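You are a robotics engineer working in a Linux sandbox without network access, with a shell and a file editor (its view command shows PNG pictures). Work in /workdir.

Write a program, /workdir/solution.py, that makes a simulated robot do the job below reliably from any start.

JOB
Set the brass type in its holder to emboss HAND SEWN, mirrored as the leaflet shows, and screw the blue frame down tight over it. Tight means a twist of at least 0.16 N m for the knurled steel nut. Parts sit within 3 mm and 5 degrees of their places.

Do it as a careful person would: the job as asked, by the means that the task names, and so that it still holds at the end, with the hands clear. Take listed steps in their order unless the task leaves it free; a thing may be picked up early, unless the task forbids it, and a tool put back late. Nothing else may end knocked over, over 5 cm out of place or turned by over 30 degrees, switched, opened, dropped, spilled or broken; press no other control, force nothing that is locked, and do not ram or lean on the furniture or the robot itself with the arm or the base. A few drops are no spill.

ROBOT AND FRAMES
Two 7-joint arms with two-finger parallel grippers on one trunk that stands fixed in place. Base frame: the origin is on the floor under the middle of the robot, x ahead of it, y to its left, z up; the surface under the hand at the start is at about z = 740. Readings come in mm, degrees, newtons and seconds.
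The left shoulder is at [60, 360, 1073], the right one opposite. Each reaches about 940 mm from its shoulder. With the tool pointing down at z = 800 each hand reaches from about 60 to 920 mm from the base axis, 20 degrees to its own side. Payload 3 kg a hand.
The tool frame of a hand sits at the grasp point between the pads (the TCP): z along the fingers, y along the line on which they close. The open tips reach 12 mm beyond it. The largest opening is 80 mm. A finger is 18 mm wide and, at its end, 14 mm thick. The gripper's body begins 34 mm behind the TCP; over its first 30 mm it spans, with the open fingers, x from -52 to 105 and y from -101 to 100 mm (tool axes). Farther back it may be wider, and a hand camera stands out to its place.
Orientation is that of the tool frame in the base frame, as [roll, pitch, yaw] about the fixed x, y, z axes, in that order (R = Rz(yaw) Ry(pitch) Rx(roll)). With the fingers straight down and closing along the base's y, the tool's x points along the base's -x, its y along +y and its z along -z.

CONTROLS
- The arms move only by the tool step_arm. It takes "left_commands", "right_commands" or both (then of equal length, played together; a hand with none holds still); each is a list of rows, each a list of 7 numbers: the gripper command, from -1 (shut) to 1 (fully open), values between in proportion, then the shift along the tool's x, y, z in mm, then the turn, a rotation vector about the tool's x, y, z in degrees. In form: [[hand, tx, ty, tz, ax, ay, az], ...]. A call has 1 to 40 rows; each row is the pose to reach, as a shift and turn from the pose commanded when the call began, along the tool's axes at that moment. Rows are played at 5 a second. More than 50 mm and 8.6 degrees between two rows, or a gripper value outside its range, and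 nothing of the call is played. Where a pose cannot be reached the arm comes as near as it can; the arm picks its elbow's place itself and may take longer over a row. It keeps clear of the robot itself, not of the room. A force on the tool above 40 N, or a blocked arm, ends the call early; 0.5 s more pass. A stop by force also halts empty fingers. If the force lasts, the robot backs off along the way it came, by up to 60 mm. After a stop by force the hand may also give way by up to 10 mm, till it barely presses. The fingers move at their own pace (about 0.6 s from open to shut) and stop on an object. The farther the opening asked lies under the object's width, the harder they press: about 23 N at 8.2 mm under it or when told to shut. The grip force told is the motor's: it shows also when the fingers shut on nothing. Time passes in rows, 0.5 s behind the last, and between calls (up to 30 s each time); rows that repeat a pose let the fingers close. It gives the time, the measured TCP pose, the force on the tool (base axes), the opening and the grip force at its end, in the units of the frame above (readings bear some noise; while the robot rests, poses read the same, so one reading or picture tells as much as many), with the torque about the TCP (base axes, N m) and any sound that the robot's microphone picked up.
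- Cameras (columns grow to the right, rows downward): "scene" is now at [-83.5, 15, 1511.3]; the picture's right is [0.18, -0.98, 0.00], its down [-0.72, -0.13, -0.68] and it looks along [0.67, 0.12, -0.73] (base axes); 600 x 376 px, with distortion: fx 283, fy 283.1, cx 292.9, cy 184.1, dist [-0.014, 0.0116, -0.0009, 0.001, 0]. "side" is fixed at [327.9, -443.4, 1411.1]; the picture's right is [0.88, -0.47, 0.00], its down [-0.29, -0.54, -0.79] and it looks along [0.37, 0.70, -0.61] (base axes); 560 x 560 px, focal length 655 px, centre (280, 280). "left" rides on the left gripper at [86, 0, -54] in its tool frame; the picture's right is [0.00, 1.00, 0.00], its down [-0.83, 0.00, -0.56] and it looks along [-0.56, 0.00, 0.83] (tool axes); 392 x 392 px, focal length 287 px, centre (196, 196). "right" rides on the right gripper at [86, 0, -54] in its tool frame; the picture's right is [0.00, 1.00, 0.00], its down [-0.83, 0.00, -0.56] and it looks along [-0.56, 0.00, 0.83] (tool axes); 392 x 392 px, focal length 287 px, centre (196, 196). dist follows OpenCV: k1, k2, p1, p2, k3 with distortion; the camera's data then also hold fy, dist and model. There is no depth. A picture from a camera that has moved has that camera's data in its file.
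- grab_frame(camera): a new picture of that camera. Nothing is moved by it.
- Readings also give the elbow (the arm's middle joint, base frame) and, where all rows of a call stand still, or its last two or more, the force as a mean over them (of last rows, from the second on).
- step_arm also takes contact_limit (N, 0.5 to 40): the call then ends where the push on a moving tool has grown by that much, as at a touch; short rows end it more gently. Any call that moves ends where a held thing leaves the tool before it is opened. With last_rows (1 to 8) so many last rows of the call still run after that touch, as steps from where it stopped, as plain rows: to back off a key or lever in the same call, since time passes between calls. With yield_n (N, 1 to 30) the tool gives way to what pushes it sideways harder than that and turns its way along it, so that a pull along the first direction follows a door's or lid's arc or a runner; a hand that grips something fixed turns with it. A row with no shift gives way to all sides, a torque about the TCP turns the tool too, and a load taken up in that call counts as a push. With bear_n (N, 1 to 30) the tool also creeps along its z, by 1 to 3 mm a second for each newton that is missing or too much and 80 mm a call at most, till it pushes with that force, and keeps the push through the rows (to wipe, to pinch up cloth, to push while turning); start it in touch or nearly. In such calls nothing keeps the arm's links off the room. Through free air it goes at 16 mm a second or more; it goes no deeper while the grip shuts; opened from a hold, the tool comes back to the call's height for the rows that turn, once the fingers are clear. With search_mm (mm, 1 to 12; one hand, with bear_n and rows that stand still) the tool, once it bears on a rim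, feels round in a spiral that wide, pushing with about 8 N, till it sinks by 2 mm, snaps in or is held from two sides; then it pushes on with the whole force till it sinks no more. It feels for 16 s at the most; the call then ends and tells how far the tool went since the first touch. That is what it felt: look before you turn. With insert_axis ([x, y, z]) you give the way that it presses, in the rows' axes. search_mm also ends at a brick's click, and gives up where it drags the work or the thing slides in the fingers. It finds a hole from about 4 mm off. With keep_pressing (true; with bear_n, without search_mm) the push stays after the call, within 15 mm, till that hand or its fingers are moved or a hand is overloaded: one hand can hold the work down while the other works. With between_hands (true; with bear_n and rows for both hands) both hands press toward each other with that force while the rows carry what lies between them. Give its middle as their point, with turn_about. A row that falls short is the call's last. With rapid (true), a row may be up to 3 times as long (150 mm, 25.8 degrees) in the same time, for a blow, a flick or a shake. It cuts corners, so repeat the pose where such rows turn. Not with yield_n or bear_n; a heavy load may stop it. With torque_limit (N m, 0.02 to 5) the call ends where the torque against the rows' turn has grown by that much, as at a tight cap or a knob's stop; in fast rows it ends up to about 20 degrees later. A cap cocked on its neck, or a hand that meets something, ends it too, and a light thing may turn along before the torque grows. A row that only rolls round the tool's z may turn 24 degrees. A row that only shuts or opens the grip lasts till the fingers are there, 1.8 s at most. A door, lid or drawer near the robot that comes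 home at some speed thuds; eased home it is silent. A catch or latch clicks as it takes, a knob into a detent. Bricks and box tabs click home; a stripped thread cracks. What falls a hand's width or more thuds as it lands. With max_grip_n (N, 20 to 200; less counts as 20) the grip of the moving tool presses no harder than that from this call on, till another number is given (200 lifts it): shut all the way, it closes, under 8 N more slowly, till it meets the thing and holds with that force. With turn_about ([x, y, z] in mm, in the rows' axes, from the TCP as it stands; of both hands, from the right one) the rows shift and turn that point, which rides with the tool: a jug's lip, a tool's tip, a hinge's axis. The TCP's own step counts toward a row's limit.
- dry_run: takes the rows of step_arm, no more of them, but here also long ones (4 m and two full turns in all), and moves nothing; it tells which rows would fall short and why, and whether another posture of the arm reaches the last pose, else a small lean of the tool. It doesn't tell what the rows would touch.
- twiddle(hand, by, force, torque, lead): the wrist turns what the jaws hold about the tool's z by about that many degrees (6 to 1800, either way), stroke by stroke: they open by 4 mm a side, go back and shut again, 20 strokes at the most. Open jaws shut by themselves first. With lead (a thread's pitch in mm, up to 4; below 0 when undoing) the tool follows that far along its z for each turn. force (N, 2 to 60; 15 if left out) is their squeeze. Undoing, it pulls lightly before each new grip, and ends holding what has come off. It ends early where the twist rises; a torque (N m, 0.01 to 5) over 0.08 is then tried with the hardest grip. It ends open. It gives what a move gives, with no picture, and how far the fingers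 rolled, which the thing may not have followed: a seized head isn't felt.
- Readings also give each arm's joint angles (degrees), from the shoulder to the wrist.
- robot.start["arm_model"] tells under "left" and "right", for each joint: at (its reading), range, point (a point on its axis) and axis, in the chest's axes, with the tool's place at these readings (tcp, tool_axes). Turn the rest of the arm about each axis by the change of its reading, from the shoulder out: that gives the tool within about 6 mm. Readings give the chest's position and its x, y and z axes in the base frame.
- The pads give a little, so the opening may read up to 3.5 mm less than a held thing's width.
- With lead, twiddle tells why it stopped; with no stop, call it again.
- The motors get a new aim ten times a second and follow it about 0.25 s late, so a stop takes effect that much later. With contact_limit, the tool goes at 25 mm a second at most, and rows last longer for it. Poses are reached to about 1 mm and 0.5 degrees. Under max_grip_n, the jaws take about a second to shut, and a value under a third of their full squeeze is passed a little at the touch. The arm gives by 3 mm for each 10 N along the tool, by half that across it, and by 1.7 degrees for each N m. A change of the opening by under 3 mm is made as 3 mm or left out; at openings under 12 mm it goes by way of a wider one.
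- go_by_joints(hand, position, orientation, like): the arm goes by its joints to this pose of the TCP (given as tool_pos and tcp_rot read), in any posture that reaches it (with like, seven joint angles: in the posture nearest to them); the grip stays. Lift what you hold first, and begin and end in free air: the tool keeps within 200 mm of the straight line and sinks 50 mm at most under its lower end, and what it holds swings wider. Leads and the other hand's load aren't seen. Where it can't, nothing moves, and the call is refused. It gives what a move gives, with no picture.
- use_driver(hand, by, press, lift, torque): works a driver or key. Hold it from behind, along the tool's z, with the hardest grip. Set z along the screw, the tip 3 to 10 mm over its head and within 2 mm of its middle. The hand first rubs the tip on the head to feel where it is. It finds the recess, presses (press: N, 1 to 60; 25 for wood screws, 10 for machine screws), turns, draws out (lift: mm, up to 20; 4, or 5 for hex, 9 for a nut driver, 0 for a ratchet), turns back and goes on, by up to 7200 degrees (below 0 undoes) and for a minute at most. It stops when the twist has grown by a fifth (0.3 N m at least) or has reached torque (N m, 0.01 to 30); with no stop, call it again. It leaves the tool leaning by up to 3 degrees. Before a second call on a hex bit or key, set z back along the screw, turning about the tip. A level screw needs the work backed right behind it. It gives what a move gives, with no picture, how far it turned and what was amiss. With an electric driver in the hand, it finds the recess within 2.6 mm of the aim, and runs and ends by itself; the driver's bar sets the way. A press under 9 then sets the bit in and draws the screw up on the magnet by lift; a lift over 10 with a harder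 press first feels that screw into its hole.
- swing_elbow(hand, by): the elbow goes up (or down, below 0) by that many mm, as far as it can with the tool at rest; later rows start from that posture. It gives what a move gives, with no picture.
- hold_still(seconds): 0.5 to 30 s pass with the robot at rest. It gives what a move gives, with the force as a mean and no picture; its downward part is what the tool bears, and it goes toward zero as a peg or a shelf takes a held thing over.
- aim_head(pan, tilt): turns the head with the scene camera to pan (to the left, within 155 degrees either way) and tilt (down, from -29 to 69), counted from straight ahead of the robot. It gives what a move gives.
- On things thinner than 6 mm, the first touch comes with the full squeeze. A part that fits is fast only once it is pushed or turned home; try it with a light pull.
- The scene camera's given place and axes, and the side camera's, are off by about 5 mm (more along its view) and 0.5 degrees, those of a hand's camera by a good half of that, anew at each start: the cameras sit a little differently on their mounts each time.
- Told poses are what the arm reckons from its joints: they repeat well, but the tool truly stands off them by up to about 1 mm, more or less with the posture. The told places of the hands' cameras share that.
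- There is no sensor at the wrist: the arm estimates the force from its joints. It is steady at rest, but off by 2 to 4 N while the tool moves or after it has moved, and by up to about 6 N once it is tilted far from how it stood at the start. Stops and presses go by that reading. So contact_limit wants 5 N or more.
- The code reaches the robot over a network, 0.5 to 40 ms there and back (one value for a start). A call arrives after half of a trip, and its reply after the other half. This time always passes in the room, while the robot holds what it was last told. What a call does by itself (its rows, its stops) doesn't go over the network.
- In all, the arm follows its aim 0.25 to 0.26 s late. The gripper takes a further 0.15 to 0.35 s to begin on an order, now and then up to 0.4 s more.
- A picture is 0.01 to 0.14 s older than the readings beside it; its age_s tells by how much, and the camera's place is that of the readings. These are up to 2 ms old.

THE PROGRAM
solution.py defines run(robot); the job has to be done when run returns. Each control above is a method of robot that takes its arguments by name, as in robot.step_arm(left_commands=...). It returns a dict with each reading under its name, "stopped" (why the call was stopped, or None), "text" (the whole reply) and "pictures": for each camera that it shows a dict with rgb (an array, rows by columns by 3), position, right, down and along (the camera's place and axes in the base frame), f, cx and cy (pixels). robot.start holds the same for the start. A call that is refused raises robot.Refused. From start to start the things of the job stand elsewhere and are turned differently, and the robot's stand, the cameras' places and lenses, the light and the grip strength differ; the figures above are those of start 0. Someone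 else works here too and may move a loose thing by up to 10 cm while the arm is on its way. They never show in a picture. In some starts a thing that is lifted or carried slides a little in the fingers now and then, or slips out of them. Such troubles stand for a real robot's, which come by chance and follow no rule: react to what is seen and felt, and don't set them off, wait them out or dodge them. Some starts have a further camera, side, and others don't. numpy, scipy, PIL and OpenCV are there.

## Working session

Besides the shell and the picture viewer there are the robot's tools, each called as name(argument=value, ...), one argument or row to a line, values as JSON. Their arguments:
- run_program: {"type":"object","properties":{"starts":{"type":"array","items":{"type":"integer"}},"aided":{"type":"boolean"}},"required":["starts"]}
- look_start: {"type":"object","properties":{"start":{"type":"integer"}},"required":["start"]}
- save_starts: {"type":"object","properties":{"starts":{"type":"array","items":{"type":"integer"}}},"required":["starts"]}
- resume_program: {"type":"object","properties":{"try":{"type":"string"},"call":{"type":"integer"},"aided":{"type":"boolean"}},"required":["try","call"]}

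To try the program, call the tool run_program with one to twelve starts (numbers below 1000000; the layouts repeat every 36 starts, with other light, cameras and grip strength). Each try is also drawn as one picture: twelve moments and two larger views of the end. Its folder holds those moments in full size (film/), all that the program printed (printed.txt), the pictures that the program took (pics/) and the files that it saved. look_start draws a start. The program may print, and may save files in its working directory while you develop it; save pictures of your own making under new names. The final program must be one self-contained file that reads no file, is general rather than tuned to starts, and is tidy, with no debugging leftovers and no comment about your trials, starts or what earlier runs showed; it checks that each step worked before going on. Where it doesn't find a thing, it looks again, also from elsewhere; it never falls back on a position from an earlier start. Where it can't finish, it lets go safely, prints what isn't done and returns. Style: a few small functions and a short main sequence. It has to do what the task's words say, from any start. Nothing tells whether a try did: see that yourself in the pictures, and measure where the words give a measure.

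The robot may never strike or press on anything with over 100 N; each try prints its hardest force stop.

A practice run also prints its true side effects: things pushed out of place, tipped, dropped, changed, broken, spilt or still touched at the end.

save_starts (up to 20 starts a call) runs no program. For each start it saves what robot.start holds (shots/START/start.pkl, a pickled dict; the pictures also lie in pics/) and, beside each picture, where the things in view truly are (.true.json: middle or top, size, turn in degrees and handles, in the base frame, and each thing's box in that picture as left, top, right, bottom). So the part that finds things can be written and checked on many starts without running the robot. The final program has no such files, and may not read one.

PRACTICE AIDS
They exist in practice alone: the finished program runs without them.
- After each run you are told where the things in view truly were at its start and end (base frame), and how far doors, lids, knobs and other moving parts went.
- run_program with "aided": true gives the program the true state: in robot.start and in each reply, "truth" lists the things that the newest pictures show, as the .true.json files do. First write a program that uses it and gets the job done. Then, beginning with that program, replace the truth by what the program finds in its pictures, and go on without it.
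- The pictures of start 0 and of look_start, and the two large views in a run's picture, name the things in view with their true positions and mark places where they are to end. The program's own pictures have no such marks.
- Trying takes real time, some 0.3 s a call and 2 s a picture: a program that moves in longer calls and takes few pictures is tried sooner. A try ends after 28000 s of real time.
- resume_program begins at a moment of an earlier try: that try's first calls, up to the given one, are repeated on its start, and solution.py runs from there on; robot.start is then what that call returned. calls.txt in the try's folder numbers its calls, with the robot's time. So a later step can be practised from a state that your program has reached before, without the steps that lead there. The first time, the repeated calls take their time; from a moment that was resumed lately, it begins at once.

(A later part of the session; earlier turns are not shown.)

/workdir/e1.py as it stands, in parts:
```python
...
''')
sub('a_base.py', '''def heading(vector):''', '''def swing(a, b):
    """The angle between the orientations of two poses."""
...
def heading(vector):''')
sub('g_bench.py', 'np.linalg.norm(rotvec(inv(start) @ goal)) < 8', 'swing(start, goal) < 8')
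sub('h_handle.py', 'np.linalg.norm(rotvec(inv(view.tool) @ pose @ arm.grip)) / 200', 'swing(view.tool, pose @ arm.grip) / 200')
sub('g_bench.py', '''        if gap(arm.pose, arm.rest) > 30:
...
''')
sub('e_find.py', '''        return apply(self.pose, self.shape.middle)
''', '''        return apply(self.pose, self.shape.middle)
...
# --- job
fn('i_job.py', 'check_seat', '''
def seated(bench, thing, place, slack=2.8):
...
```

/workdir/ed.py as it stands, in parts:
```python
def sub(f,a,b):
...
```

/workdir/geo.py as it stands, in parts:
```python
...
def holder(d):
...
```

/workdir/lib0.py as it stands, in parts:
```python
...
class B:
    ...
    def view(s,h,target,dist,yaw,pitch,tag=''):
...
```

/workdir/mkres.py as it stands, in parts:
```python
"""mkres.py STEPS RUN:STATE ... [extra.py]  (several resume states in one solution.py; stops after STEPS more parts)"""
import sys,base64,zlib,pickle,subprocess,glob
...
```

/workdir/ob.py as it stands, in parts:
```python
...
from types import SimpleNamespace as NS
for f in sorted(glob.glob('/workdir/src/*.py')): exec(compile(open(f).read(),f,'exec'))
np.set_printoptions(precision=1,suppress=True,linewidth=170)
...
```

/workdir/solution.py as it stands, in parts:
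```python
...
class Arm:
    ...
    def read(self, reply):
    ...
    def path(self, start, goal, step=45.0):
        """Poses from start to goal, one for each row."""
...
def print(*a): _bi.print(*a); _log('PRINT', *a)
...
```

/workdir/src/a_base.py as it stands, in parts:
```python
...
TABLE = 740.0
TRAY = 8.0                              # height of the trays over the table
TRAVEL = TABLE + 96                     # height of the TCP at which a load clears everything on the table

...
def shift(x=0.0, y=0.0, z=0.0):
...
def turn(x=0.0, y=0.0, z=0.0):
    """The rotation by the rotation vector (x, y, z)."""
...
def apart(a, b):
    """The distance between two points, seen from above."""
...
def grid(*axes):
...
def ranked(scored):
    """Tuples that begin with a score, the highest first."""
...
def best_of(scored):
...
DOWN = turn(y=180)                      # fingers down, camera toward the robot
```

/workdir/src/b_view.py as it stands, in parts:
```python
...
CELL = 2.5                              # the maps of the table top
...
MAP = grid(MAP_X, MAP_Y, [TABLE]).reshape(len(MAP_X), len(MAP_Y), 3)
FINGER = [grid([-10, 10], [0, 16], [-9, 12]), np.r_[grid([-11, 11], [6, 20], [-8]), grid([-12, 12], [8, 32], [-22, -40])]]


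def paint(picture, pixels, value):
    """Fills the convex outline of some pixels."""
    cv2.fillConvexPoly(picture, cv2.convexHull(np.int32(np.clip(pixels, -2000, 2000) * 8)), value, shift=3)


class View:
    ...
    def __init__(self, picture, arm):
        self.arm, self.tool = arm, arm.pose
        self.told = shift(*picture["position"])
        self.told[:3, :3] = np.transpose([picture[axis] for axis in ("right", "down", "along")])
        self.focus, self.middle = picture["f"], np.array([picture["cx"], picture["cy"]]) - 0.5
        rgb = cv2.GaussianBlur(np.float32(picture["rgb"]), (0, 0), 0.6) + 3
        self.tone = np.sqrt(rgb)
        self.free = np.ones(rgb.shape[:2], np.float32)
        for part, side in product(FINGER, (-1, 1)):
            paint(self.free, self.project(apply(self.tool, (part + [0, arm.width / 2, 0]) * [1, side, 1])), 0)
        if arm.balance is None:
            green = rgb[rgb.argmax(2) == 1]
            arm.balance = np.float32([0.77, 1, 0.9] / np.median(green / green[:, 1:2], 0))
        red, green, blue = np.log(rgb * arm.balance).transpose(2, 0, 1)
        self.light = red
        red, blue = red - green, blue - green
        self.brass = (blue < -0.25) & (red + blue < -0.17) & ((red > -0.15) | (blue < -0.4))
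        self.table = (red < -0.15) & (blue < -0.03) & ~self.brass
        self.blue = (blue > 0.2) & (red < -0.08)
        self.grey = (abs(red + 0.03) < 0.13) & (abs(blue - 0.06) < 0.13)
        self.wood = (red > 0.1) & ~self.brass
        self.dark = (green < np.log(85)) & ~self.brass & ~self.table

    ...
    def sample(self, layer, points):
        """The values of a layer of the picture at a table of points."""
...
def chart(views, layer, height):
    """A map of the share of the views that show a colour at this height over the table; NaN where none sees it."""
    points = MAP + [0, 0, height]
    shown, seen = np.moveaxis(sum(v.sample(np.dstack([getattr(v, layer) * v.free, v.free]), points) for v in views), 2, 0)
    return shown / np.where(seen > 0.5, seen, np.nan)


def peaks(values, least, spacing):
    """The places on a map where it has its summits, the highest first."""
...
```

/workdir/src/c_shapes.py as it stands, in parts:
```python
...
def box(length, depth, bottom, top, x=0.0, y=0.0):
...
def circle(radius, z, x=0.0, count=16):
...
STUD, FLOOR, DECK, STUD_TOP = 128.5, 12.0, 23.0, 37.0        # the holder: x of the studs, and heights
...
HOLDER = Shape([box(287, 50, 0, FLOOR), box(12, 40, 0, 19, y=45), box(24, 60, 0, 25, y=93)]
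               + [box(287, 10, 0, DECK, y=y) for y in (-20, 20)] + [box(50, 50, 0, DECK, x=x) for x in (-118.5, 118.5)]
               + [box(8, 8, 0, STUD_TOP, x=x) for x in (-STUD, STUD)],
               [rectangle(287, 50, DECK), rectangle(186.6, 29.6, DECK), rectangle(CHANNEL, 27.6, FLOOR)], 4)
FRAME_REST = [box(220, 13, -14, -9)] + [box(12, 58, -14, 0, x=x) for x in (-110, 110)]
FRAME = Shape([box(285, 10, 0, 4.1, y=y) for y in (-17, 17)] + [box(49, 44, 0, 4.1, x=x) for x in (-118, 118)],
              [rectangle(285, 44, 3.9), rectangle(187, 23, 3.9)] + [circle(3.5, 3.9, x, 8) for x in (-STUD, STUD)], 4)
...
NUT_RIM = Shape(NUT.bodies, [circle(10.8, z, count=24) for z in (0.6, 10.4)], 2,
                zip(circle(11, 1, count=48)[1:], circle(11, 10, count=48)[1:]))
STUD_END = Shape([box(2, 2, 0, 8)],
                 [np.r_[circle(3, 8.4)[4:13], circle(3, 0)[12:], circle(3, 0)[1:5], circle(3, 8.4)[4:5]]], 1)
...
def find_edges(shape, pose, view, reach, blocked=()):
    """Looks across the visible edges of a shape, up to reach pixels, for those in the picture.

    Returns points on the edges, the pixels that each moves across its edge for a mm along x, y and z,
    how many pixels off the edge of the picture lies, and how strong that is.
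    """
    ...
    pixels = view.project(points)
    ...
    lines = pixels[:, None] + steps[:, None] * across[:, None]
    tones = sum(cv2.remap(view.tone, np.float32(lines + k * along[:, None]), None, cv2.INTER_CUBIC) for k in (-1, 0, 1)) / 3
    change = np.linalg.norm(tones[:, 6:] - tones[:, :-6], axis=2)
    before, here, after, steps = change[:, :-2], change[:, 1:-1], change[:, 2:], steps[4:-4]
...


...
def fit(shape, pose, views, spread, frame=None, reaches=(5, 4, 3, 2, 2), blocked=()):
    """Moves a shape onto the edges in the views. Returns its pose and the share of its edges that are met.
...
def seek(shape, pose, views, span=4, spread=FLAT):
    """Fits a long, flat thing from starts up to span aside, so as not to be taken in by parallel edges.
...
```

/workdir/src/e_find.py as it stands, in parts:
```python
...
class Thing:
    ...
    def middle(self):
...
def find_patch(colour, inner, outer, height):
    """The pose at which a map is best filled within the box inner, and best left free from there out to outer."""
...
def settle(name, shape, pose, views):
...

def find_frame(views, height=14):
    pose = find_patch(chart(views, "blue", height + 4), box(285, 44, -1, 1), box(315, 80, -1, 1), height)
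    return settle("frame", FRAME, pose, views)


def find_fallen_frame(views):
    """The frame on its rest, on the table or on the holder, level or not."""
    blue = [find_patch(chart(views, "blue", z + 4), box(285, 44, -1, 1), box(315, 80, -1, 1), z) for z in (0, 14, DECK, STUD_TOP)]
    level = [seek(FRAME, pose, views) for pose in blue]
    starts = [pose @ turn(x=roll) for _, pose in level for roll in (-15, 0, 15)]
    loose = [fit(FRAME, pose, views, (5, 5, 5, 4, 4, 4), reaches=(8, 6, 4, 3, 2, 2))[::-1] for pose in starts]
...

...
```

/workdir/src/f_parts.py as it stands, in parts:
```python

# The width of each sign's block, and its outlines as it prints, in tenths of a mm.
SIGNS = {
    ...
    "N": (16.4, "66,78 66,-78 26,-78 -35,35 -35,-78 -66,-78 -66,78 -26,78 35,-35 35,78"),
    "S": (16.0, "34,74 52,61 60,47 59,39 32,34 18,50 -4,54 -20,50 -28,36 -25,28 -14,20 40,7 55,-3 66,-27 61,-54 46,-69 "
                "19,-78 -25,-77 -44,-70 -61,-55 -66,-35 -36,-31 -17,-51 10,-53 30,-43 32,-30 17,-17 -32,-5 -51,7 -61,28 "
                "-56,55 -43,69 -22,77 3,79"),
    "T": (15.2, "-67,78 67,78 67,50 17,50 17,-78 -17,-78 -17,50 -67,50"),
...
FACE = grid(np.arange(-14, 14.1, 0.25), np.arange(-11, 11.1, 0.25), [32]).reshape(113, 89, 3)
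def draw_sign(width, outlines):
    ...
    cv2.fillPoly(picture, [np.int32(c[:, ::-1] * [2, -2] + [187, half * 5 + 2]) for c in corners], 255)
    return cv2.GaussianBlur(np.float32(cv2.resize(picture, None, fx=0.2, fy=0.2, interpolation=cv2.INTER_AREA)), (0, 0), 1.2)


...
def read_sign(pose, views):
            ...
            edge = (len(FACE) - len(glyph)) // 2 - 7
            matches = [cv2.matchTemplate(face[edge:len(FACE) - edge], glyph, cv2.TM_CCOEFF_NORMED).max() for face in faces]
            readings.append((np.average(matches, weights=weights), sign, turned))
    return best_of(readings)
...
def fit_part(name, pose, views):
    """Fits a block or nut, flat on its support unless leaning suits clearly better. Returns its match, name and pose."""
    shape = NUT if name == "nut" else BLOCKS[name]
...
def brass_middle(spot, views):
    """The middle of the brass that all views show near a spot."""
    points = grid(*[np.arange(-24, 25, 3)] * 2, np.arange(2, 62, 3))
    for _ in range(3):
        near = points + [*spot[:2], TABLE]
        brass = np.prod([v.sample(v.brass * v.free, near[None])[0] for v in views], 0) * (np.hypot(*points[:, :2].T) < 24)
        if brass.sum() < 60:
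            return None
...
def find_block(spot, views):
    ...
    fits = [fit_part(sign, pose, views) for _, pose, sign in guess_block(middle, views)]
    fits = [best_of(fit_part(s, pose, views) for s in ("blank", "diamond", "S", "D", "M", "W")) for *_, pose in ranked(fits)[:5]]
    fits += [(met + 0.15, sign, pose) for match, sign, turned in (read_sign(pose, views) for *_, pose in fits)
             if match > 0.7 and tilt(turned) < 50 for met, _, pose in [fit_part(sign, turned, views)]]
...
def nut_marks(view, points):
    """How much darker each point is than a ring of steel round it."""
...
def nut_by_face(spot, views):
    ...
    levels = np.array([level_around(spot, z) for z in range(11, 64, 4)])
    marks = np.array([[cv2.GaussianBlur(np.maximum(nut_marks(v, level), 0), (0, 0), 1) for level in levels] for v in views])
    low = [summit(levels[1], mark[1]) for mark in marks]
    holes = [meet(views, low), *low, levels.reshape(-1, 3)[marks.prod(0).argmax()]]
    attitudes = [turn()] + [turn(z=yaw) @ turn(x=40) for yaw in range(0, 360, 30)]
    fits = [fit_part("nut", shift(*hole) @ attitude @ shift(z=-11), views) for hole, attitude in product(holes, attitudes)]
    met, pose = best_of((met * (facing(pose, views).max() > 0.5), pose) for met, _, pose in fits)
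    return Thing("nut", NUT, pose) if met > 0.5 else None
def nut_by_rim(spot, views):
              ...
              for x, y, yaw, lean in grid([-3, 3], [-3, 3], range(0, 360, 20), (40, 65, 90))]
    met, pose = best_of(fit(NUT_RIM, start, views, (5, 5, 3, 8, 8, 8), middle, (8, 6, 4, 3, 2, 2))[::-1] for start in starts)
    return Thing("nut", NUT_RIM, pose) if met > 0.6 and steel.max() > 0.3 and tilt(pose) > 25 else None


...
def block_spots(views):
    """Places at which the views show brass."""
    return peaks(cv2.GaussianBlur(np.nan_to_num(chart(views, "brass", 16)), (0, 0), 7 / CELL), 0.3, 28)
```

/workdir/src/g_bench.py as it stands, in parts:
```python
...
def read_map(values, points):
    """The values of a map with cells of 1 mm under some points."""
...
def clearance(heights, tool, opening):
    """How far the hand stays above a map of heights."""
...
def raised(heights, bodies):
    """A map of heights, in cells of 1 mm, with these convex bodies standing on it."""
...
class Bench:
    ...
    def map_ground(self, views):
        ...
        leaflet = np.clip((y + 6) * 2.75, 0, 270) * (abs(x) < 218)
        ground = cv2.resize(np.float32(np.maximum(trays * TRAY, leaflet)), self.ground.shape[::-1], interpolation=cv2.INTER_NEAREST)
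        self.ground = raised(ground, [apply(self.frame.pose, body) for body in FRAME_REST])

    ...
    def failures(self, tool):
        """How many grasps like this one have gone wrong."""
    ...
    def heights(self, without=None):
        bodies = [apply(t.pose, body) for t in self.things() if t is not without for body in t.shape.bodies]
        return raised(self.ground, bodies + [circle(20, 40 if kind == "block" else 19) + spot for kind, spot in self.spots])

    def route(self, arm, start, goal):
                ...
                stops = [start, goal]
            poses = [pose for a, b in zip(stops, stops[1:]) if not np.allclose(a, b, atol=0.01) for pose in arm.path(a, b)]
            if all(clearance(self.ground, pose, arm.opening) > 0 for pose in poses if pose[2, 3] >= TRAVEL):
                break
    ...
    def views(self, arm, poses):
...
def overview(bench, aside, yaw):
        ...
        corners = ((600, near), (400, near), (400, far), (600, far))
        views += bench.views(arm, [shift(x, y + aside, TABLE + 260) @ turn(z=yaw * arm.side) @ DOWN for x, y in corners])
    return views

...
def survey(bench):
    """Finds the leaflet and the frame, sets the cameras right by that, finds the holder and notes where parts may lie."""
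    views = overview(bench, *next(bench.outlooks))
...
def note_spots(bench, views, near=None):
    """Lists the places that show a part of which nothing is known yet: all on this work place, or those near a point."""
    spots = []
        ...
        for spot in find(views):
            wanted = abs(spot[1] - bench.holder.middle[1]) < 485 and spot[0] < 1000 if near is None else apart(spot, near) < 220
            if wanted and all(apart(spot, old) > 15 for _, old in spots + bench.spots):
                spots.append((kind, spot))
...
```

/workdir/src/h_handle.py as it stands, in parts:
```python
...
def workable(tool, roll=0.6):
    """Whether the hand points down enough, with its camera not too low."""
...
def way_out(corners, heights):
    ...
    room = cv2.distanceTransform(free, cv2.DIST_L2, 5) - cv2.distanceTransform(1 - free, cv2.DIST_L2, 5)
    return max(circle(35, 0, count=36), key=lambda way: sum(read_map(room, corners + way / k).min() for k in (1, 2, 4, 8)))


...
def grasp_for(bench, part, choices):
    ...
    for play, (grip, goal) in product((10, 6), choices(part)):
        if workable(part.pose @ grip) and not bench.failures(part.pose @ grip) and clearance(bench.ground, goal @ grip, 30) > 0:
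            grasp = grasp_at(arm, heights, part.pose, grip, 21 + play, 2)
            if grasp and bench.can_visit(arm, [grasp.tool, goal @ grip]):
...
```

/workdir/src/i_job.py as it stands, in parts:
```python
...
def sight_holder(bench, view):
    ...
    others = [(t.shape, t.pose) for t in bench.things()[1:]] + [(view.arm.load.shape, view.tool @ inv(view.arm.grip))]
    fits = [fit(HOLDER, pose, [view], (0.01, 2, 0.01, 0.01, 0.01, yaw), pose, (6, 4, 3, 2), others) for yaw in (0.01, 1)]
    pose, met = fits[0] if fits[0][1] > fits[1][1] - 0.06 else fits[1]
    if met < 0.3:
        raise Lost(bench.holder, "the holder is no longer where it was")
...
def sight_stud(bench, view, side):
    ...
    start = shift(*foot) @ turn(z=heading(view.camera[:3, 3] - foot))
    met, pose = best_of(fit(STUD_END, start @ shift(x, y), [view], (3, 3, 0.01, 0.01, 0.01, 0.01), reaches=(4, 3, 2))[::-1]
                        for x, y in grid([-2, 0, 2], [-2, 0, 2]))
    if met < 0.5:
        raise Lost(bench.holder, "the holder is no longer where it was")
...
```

```bash
cd /workdir && cat > tidy1.py <<'P'
from ed import *
sub('b_view.py','''FINGER = [grid([-10, 10], [0, 16], [-9, 12]), np.r_[grid([-11, 11], [6, 20], [-8]), grid([-12, 12], [8, 32], [-22, -40])]]''',
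'''FINGER = [grid([-10, 10], [0, 16], [-9, 12]),
          np.r_[grid([-11, 11], [6, 20], [-8]), grid([-12, 12], [8, 32], [-22, -40])]]''')
sub('b_view.py','''    shown, seen = np.moveaxis(sum(v.sample(np.dstack([getattr(v, layer) * v.free, v.free]), points) for v in views), 2, 0)
''','''    total = sum(v.sample(np.dstack([getattr(v, layer) * v.free, v.free]), points) for v in views)
    shown, seen = np.moveaxis(total, 2, 0)
''')
sub('c_shapes.py','''    tones = sum(cv2.remap(view.tone, np.float32(lines + k * along[:, None]), None, cv2.INTER_CUBIC) for k in (-1, 0, 1)) / 3
''','''    strips = [np.float32(lines + k * along[:, None]) for k in (-1, 0, 1)]
    tones = sum(cv2.remap(view.tone, strip, None, cv2.INTER_CUBIC) for strip in strips) / 3
''')
sub('e_find.py','''def find_frame(views, height=14):
    pose = find_patch(chart(views, "blue", height + 4), box(285, 44, -1, 1), box(315, 80, -1, 1), height)
    return settle("frame", FRAME, pose, views)
''','''def blue_patch(views, height):
    return find_patch(chart(views, "blue", height + 4), box(285, 44, -1, 1), box(315, 80, -1, 1), height)


def find_frame(views, height=REST):
    return settle("frame", FRAME, blue_patch(views, height), views)
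''')
sub('e_find.py','''    blue = [find_patch(chart(views, "blue", z + 4), box(285, 44, -1, 1), box(315, 80, -1, 1), z) for z in (0, 14, DECK, STUD_TOP)]
    level = [seek(FRAME, pose, views) for pose in blue]
''','''    level = [seek(FRAME, blue_patch(views, height), views) for height in (0, REST, DECK, STUD_TOP)]
''')
sub('a_base.py','''TRAY = 8.0                              # height of the trays over the table
''','''TRAY, REST = 8.0, 14.0                  # heights of the trays and of the frame's rest over the table
''')
sub('c_shapes.py','''FRAME_REST = [box(220, 13, -14, -9)] + [box(12, 58, -14, 0, x=x) for x in (-110, 110)]''','''FRAME_REST = [box(220, 13, -REST, -9)] + [box(12, 58, -REST, 0, x=x) for x in (-110, 110)]''')
sub('f_parts.py','''    "S": (16.0, "34,74 52,61 60,47 59,39 32,34 18,50 -4,54 -20,50 -28,36 -25,28 -14,20 40,7 55,-3 66,-27 61,-54 46,-69 "
                "19,-78 -25,-77 -44,-70 -61,-55 -66,-35 -36,-31 -17,-51 10,-53 30,-43 32,-30 17,-17 -32,-5 -51,7 -61,28 "
                "-56,55 -43,69 -22,77 3,79"),''','''    "S": (16.0, "34,74 52,61 60,47 59,39 32,34 18,50 -4,54 -20,50 -28,36 -25,28 -14,20 40,7 55,-3 66,-27 "
                "61,-54 46,-69 19,-78 -25,-77 -44,-70 -61,-55 -66,-35 -36,-31 -17,-51 10,-53 30,-43 32,-30 "
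                "17,-17 -32,-5 -51,7 -61,28 -56,55 -43,69 -22,77 3,79"),''')
sub('f_parts.py','''    return cv2.GaussianBlur(np.float32(cv2.resize(picture, None, fx=0.2, fy=0.2, interpolation=cv2.INTER_AREA)), (0, 0), 1.2)
''','''    return blur(cv2.resize(picture, None, fx=0.2, fy=0.2, interpolation=cv2.INTER_AREA), 1.2)
''')
sub('b_view.py','''def paint(picture, pixels, value):''','''def blur(picture, width):
    return cv2.GaussianBlur(np.float32(picture), (0, 0), width)


def paint(picture, pixels, value):''')
sub('b_view.py','''cv2.GaussianBlur(np.float32(picture["rgb"]), (0, 0), 0.6) + 3''','''blur(picture["rgb"], 0.6) + 3''')
sub('f_parts.py','''            matches = [cv2.matchTemplate(face[edge:len(FACE) - edge], glyph, cv2.TM_CCOEFF_NORMED).max() for face in faces]
''','''            windows = [face[edge:len(FACE) - edge] for face in faces]
            matches = [cv2.matchTemplate(window, glyph, cv2.TM_CCOEFF_NORMED).max() for window in windows]
''')
sub('f_parts.py','''"""Fits a block or nut, flat on its support unless leaning suits clearly better. Returns its match, name and pose."""''',
'''"""The match, name and pose of a block or nut, fitted flat on its support unless leaning suits clearly better."""''')
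sub('f_parts.py','''        brass = np.prod([v.sample(v.brass * v.free, near[None])[0] for v in views], 0) * (np.hypot(*points[:, :2].T) < 24)
''','''        brass = np.prod([v.sample(v.brass * v.free, near[None])[0] for v in views], 0)
''')
sub('f_parts.py','''    points = grid(*[np.arange(-24, 25, 3)] * 2, np.arange(2, 62, 3))
''','''    points = grid(*[np.arange(-24, 25, 3)] * 2, np.arange(2, 62, 3))
    points = points[np.hypot(*points[:, :2].T) < 24]
''')
sub('f_parts.py','''    fits = [best_of(fit_part(s, pose, views) for s in ("blank", "diamond", "S", "D", "M", "W")) for *_, pose in ranked(fits)[:5]]
''','''    fits = [best_of(fit_part(sign, pose, views) for sign in ("blank", "diamond", "S", "D", "M", "W"))
            for *_, pose in ranked(fits)[:5]]
''')
sub('f_parts.py','''    marks = np.array([[cv2.GaussianBlur(np.maximum(nut_marks(v, level), 0), (0, 0), 1) for level in levels] for v in views])
''','''    marks = np.array([[blur(np.maximum(nut_marks(view, level), 0), 1) for level in levels] for view in views])
''')
sub('f_parts.py','''    fits = [fit_part("nut", shift(*hole) @ attitude @ shift(z=-11), views) for hole, attitude in product(holes, attitudes)]
''','''    fits = [fit_part("nut", shift(*hole) @ lean @ shift(z=-11), views) for hole, lean in product(holes, leans)]
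''')
sub('f_parts.py','''    attitudes = [turn()] + [turn(z=yaw) @ turn(x=40)''','''    leans = [turn()] + [turn(z=yaw) @ turn(x=40)''')
sub('f_parts.py','''    met, pose = best_of(fit(NUT_RIM, start, views, (5, 5, 3, 8, 8, 8), middle, (8, 6, 4, 3, 2, 2))[::-1] for start in starts)
''','''    met, pose = best_of(fit(NUT_RIM, start, views, (5, 5, 3, 8, 8, 8), middle, (8, 6, 4, 3, 2, 2))[::-1]
                        for start in starts)
''')
sub('f_parts.py','''peaks(cv2.GaussianBlur(np.nan_to_num(chart(views, "brass", 16)), (0, 0), 7 / CELL), 0.3, 28)''','''peaks(blur(np.nan_to_num(chart(views, "brass", 16)), 7 / CELL), 0.3, 28)''')
sub('g_bench.py','''        ground = cv2.resize(np.float32(np.maximum(trays * TRAY, leaflet)), self.ground.shape[::-1], interpolation=cv2.INTER_NEAREST)
''','''        ground = np.float32(np.maximum(trays * TRAY, leaflet))
        ground = cv2.resize(ground, self.ground.shape[::-1], interpolation=cv2.INTER_NEAREST)
''')
sub('g_bench.py','''        return raised(self.ground, bodies + [circle(20, 40 if kind == "block" else 19) + spot for kind, spot in self.spots])
''','''        unseen = [circle(20, 40 if kind == "block" else 19) + spot for kind, spot in self.spots]
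        return raised(self.ground, bodies + unseen)
''')
sub('g_bench.py','''            poses = [pose for a, b in zip(stops, stops[1:]) if not np.allclose(a, b, atol=0.01) for pose in arm.path(a, b)]
''','''            legs = [(a, b) for a, b in zip(stops, stops[1:]) if not np.allclose(a, b, atol=0.01)]
            poses = [pose for leg in legs for pose in arm.path(*leg)]
''')
sub('g_bench.py','''        views += bench.views(arm, [shift(x, y + aside, TABLE + 260) @ turn(z=yaw * arm.side) @ DOWN for x, y in corners])
''','''        poses = [shift(x, y + aside, TABLE + 260) @ turn(z=yaw * arm.side) @ DOWN for x, y in corners]
        views += bench.views(arm, poses)
''')
sub('g_bench.py','''"""Finds the leaflet and the frame, sets the cameras right by that, finds the holder and notes where parts may lie."""''',
'''"""Finds leaflet and frame, sets the cameras right by that, finds the holder and notes where parts may lie."""''')
sub('g_bench.py','''"""Lists the places that show a part of which nothing is known yet: all on this work place, or those near a point."""''',
'''"""Lists the places that show a part not yet known: all on this work place, or those near a point."""''')
sub('g_bench.py','''            wanted = abs(spot[1] - bench.holder.middle[1]) < 485 and spot[0] < 1000 if near is None else apart(spot, near) < 220
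''','''            here = abs(spot[1] - bench.holder.middle[1]) < 485 and spot[0] < 1000
            wanted = here if near is None else apart(spot, near) < 220
''')
sub('h_handle.py','''    return max(circle(35, 0, count=36), key=lambda way: sum(read_map(room, corners + way / k).min() for k in (1, 2, 4, 8)))
''','''    ways = circle(35, 0, count=36)
    return max(ways, key=lambda way: sum(read_map(room, corners + way / k).min() for k in (1, 2, 4, 8)))
''')
sub('h_handle.py','''        if workable(part.pose @ grip) and not bench.failures(part.pose @ grip) and clearance(bench.ground, goal @ grip, 30) > 0:
''','''        tool = part.pose @ grip
        if workable(tool) and not bench.failures(tool) and clearance(bench.ground, goal @ grip, 30) > 0:
''')
sub('i_job.py','''    fits = [fit(HOLDER, pose, [view], (0.01, 2, 0.01, 0.01, 0.01, yaw), pose, (6, 4, 3, 2), others) for yaw in (0.01, 1)]
    pose, met = fits[0] if fits[0][1] > fits[1][1] - 0.06 else fits[1]
''','''    shifted, turned = [fit(HOLDER, pose, [view], (0.01, 2, 0.01, 0.01, 0.01, yaw), pose, (6, 4, 3, 2), others)
                       for yaw in (0.01, 1)]
    pose, met = shifted if shifted[1] > turned[1] - 0.06 else turned
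''')
sub('i_job.py','''    met, pose = best_of(fit(STUD_END, start @ shift(x, y), [view], (3, 3, 0.01, 0.01, 0.01, 0.01), reaches=(4, 3, 2))[::-1]
                        for x, y in grid([-2, 0, 2], [-2, 0, 2]))
''','''    spread = (3, 3, 0.01, 0.01, 0.01, 0.01)
    met, pose = best_of(fit(STUD_END, start @ shift(x, y), [view], spread, reaches=(4, 3, 2))[::-1]
                        for x, y in grid([-2, 0, 2], [-2, 0, 2]))
''')
sub('f_parts.py','''# The width of each sign's block, and its outlines''','''
# ---------------------------------------------------------------- finding and reading the small parts

# The width of each sign's block, and its outlines''')
P
python3 tidy1.py && cat > build.sh <<'E'
cd /workdir
python3 - "$@" <<'P'
import sys,glob,re
s='\n\n\n'.join(open(f).read().strip('\n') for f in sorted(glob.glob('src/*.py')))+'\n'
s=re.sub(r'\n{4,}','\n\n\n',s)
for f in sys.argv[1:]: s+=open(f).read()
open('solution.py','w').write(s); compile(s,'solution.py','exec')
P
E
bash build.sh && awk 'length>120' solution.py | wc -l && wc -l solution.py && python3 - <<'P'
import ast,re,builtins
s=open('/workdir/solution.py').read()
t=ast.parse(s)
names=[n.name for n in ast.walk(t) if isinstance(n,(ast.FunctionDef,ast.ClassDef))]
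for n in t.body:
    if isinstance(n,ast.Assign):
        for x in ast.walk(n.targets[0]):
            if isinstance(x,ast.Name): names.append(x.id)
for n in names:
    if len(re.findall(r'\b%s\b'%n,s))<2: print('unused',n)
stores={x.id for x in ast.walk(t) if isinstance(x,ast.Name) and isinstance(x.ctx,ast.Store)}|{a.arg for a in ast.walk(t) if isinstance(a,ast.arg)}|set(names)|set(dir(builtins))|{a.asname or a.name for n in ast.walk(t) if isinstance(n,(ast.Import,ast.ImportFrom)) for a in n.names}|{h.name for h in ast.walk(t) if isinstance(h,ast.ExceptHandler)}
print({x.id for x in ast.walk(t) if isinstance(x,ast.Name)}-stores)
P
grep -n "^# ------" solution.py; cat t24.py | head -30
```

```text
0
1559 solution.py
set()
44:# ---------------------------------------------------------------- poses
126:# ---------------------------------------------------------------- pictures
210:# ---------------------------------------------------------------- shapes, and fitting them to pictures
384:# ---------------------------------------------------------------- arms
488:# ---------------------------------------------------------------- finding things
565:# ---------------------------------------------------------------- finding and reading the small parts
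772:# ---------------------------------------------------------------- the bench
915:# ---------------------------------------------------------------- looking
1015:# ---------------------------------------------------------------- taking things up and setting them down
1271:# ---------------------------------------------------------------- the job
"""find_block vs truth: t24.py drop|normal|ID... """
from dv import *
NAME=lambda t:'diamond' if 'diamond' in t['name'] else 'blank' if 'blank' in t['name'] else t['name'].split()[1].upper()
def setup(c):
    V=views_of(None,[1,2],c['P']); T={}
    for p in c['P'][1:]: T.update({tuple(t['centre']):t for t in p['truth'] if 'block' in t['name']})
    T=list(T.values()); known=[]; free=[]
    for t in T:
        if t['tilt']<3 and t['centre'][2]==(765 if NAME(t)=='blank' else 768):
            known.append(Thing(NAME(t),BLOCKS[NAME(t)],shift(*t['centre'][:2],752)@turn(z=t['yaw'])))
        else: free.append(t)
    t=min(free,key=lambda t:np.linalg.norm((t['centre']-c['spot'])[:2]),default=None)
    if t and np.linalg.norm((t['centre']-c['spot'])[:2])>25: t=None
    return V,known,t
def judge(p,t):
    if not t: return 'ok' if p is None else 'PHANTOM'
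    if p is None: return 'NONE'
    mid=apply(p.pose,[0,0,13 if NAME(t)=='blank' else 16]); e=np.linalg.norm(mid-t['centre'])
    if e>3.5 or abs(tilt(p.pose)-t['tilt'])>7: return 'OFF %.1f'%e
    if t['tilt']<45 and p.name!=NAME(t): return 'SIGN'
    return 'ok'
if __name__=='__main__':
    C=pickle.load(open('cases.pkl','rb')); a=sys.argv[1]
    C=[c for c in C if c['after']] if a=='drop' else [c for c in C if not c['after']][int(sys.argv[2])::int(sys.argv[3])] if a=='normal' else [c for c in C if c['id'].split(',')[0] in sys.argv]
    R=Counter(); t0=time.time()
    for c in C:
        V,known,t=setup(c)
        if not os.environ.get('NOMASK'):
            for v in V:
                for k in known: v.ignore(k)
```

```bash
cd /workdir && bash build.sh hooks.py && python3 -c "import solution"
```

```text
(no output)
```

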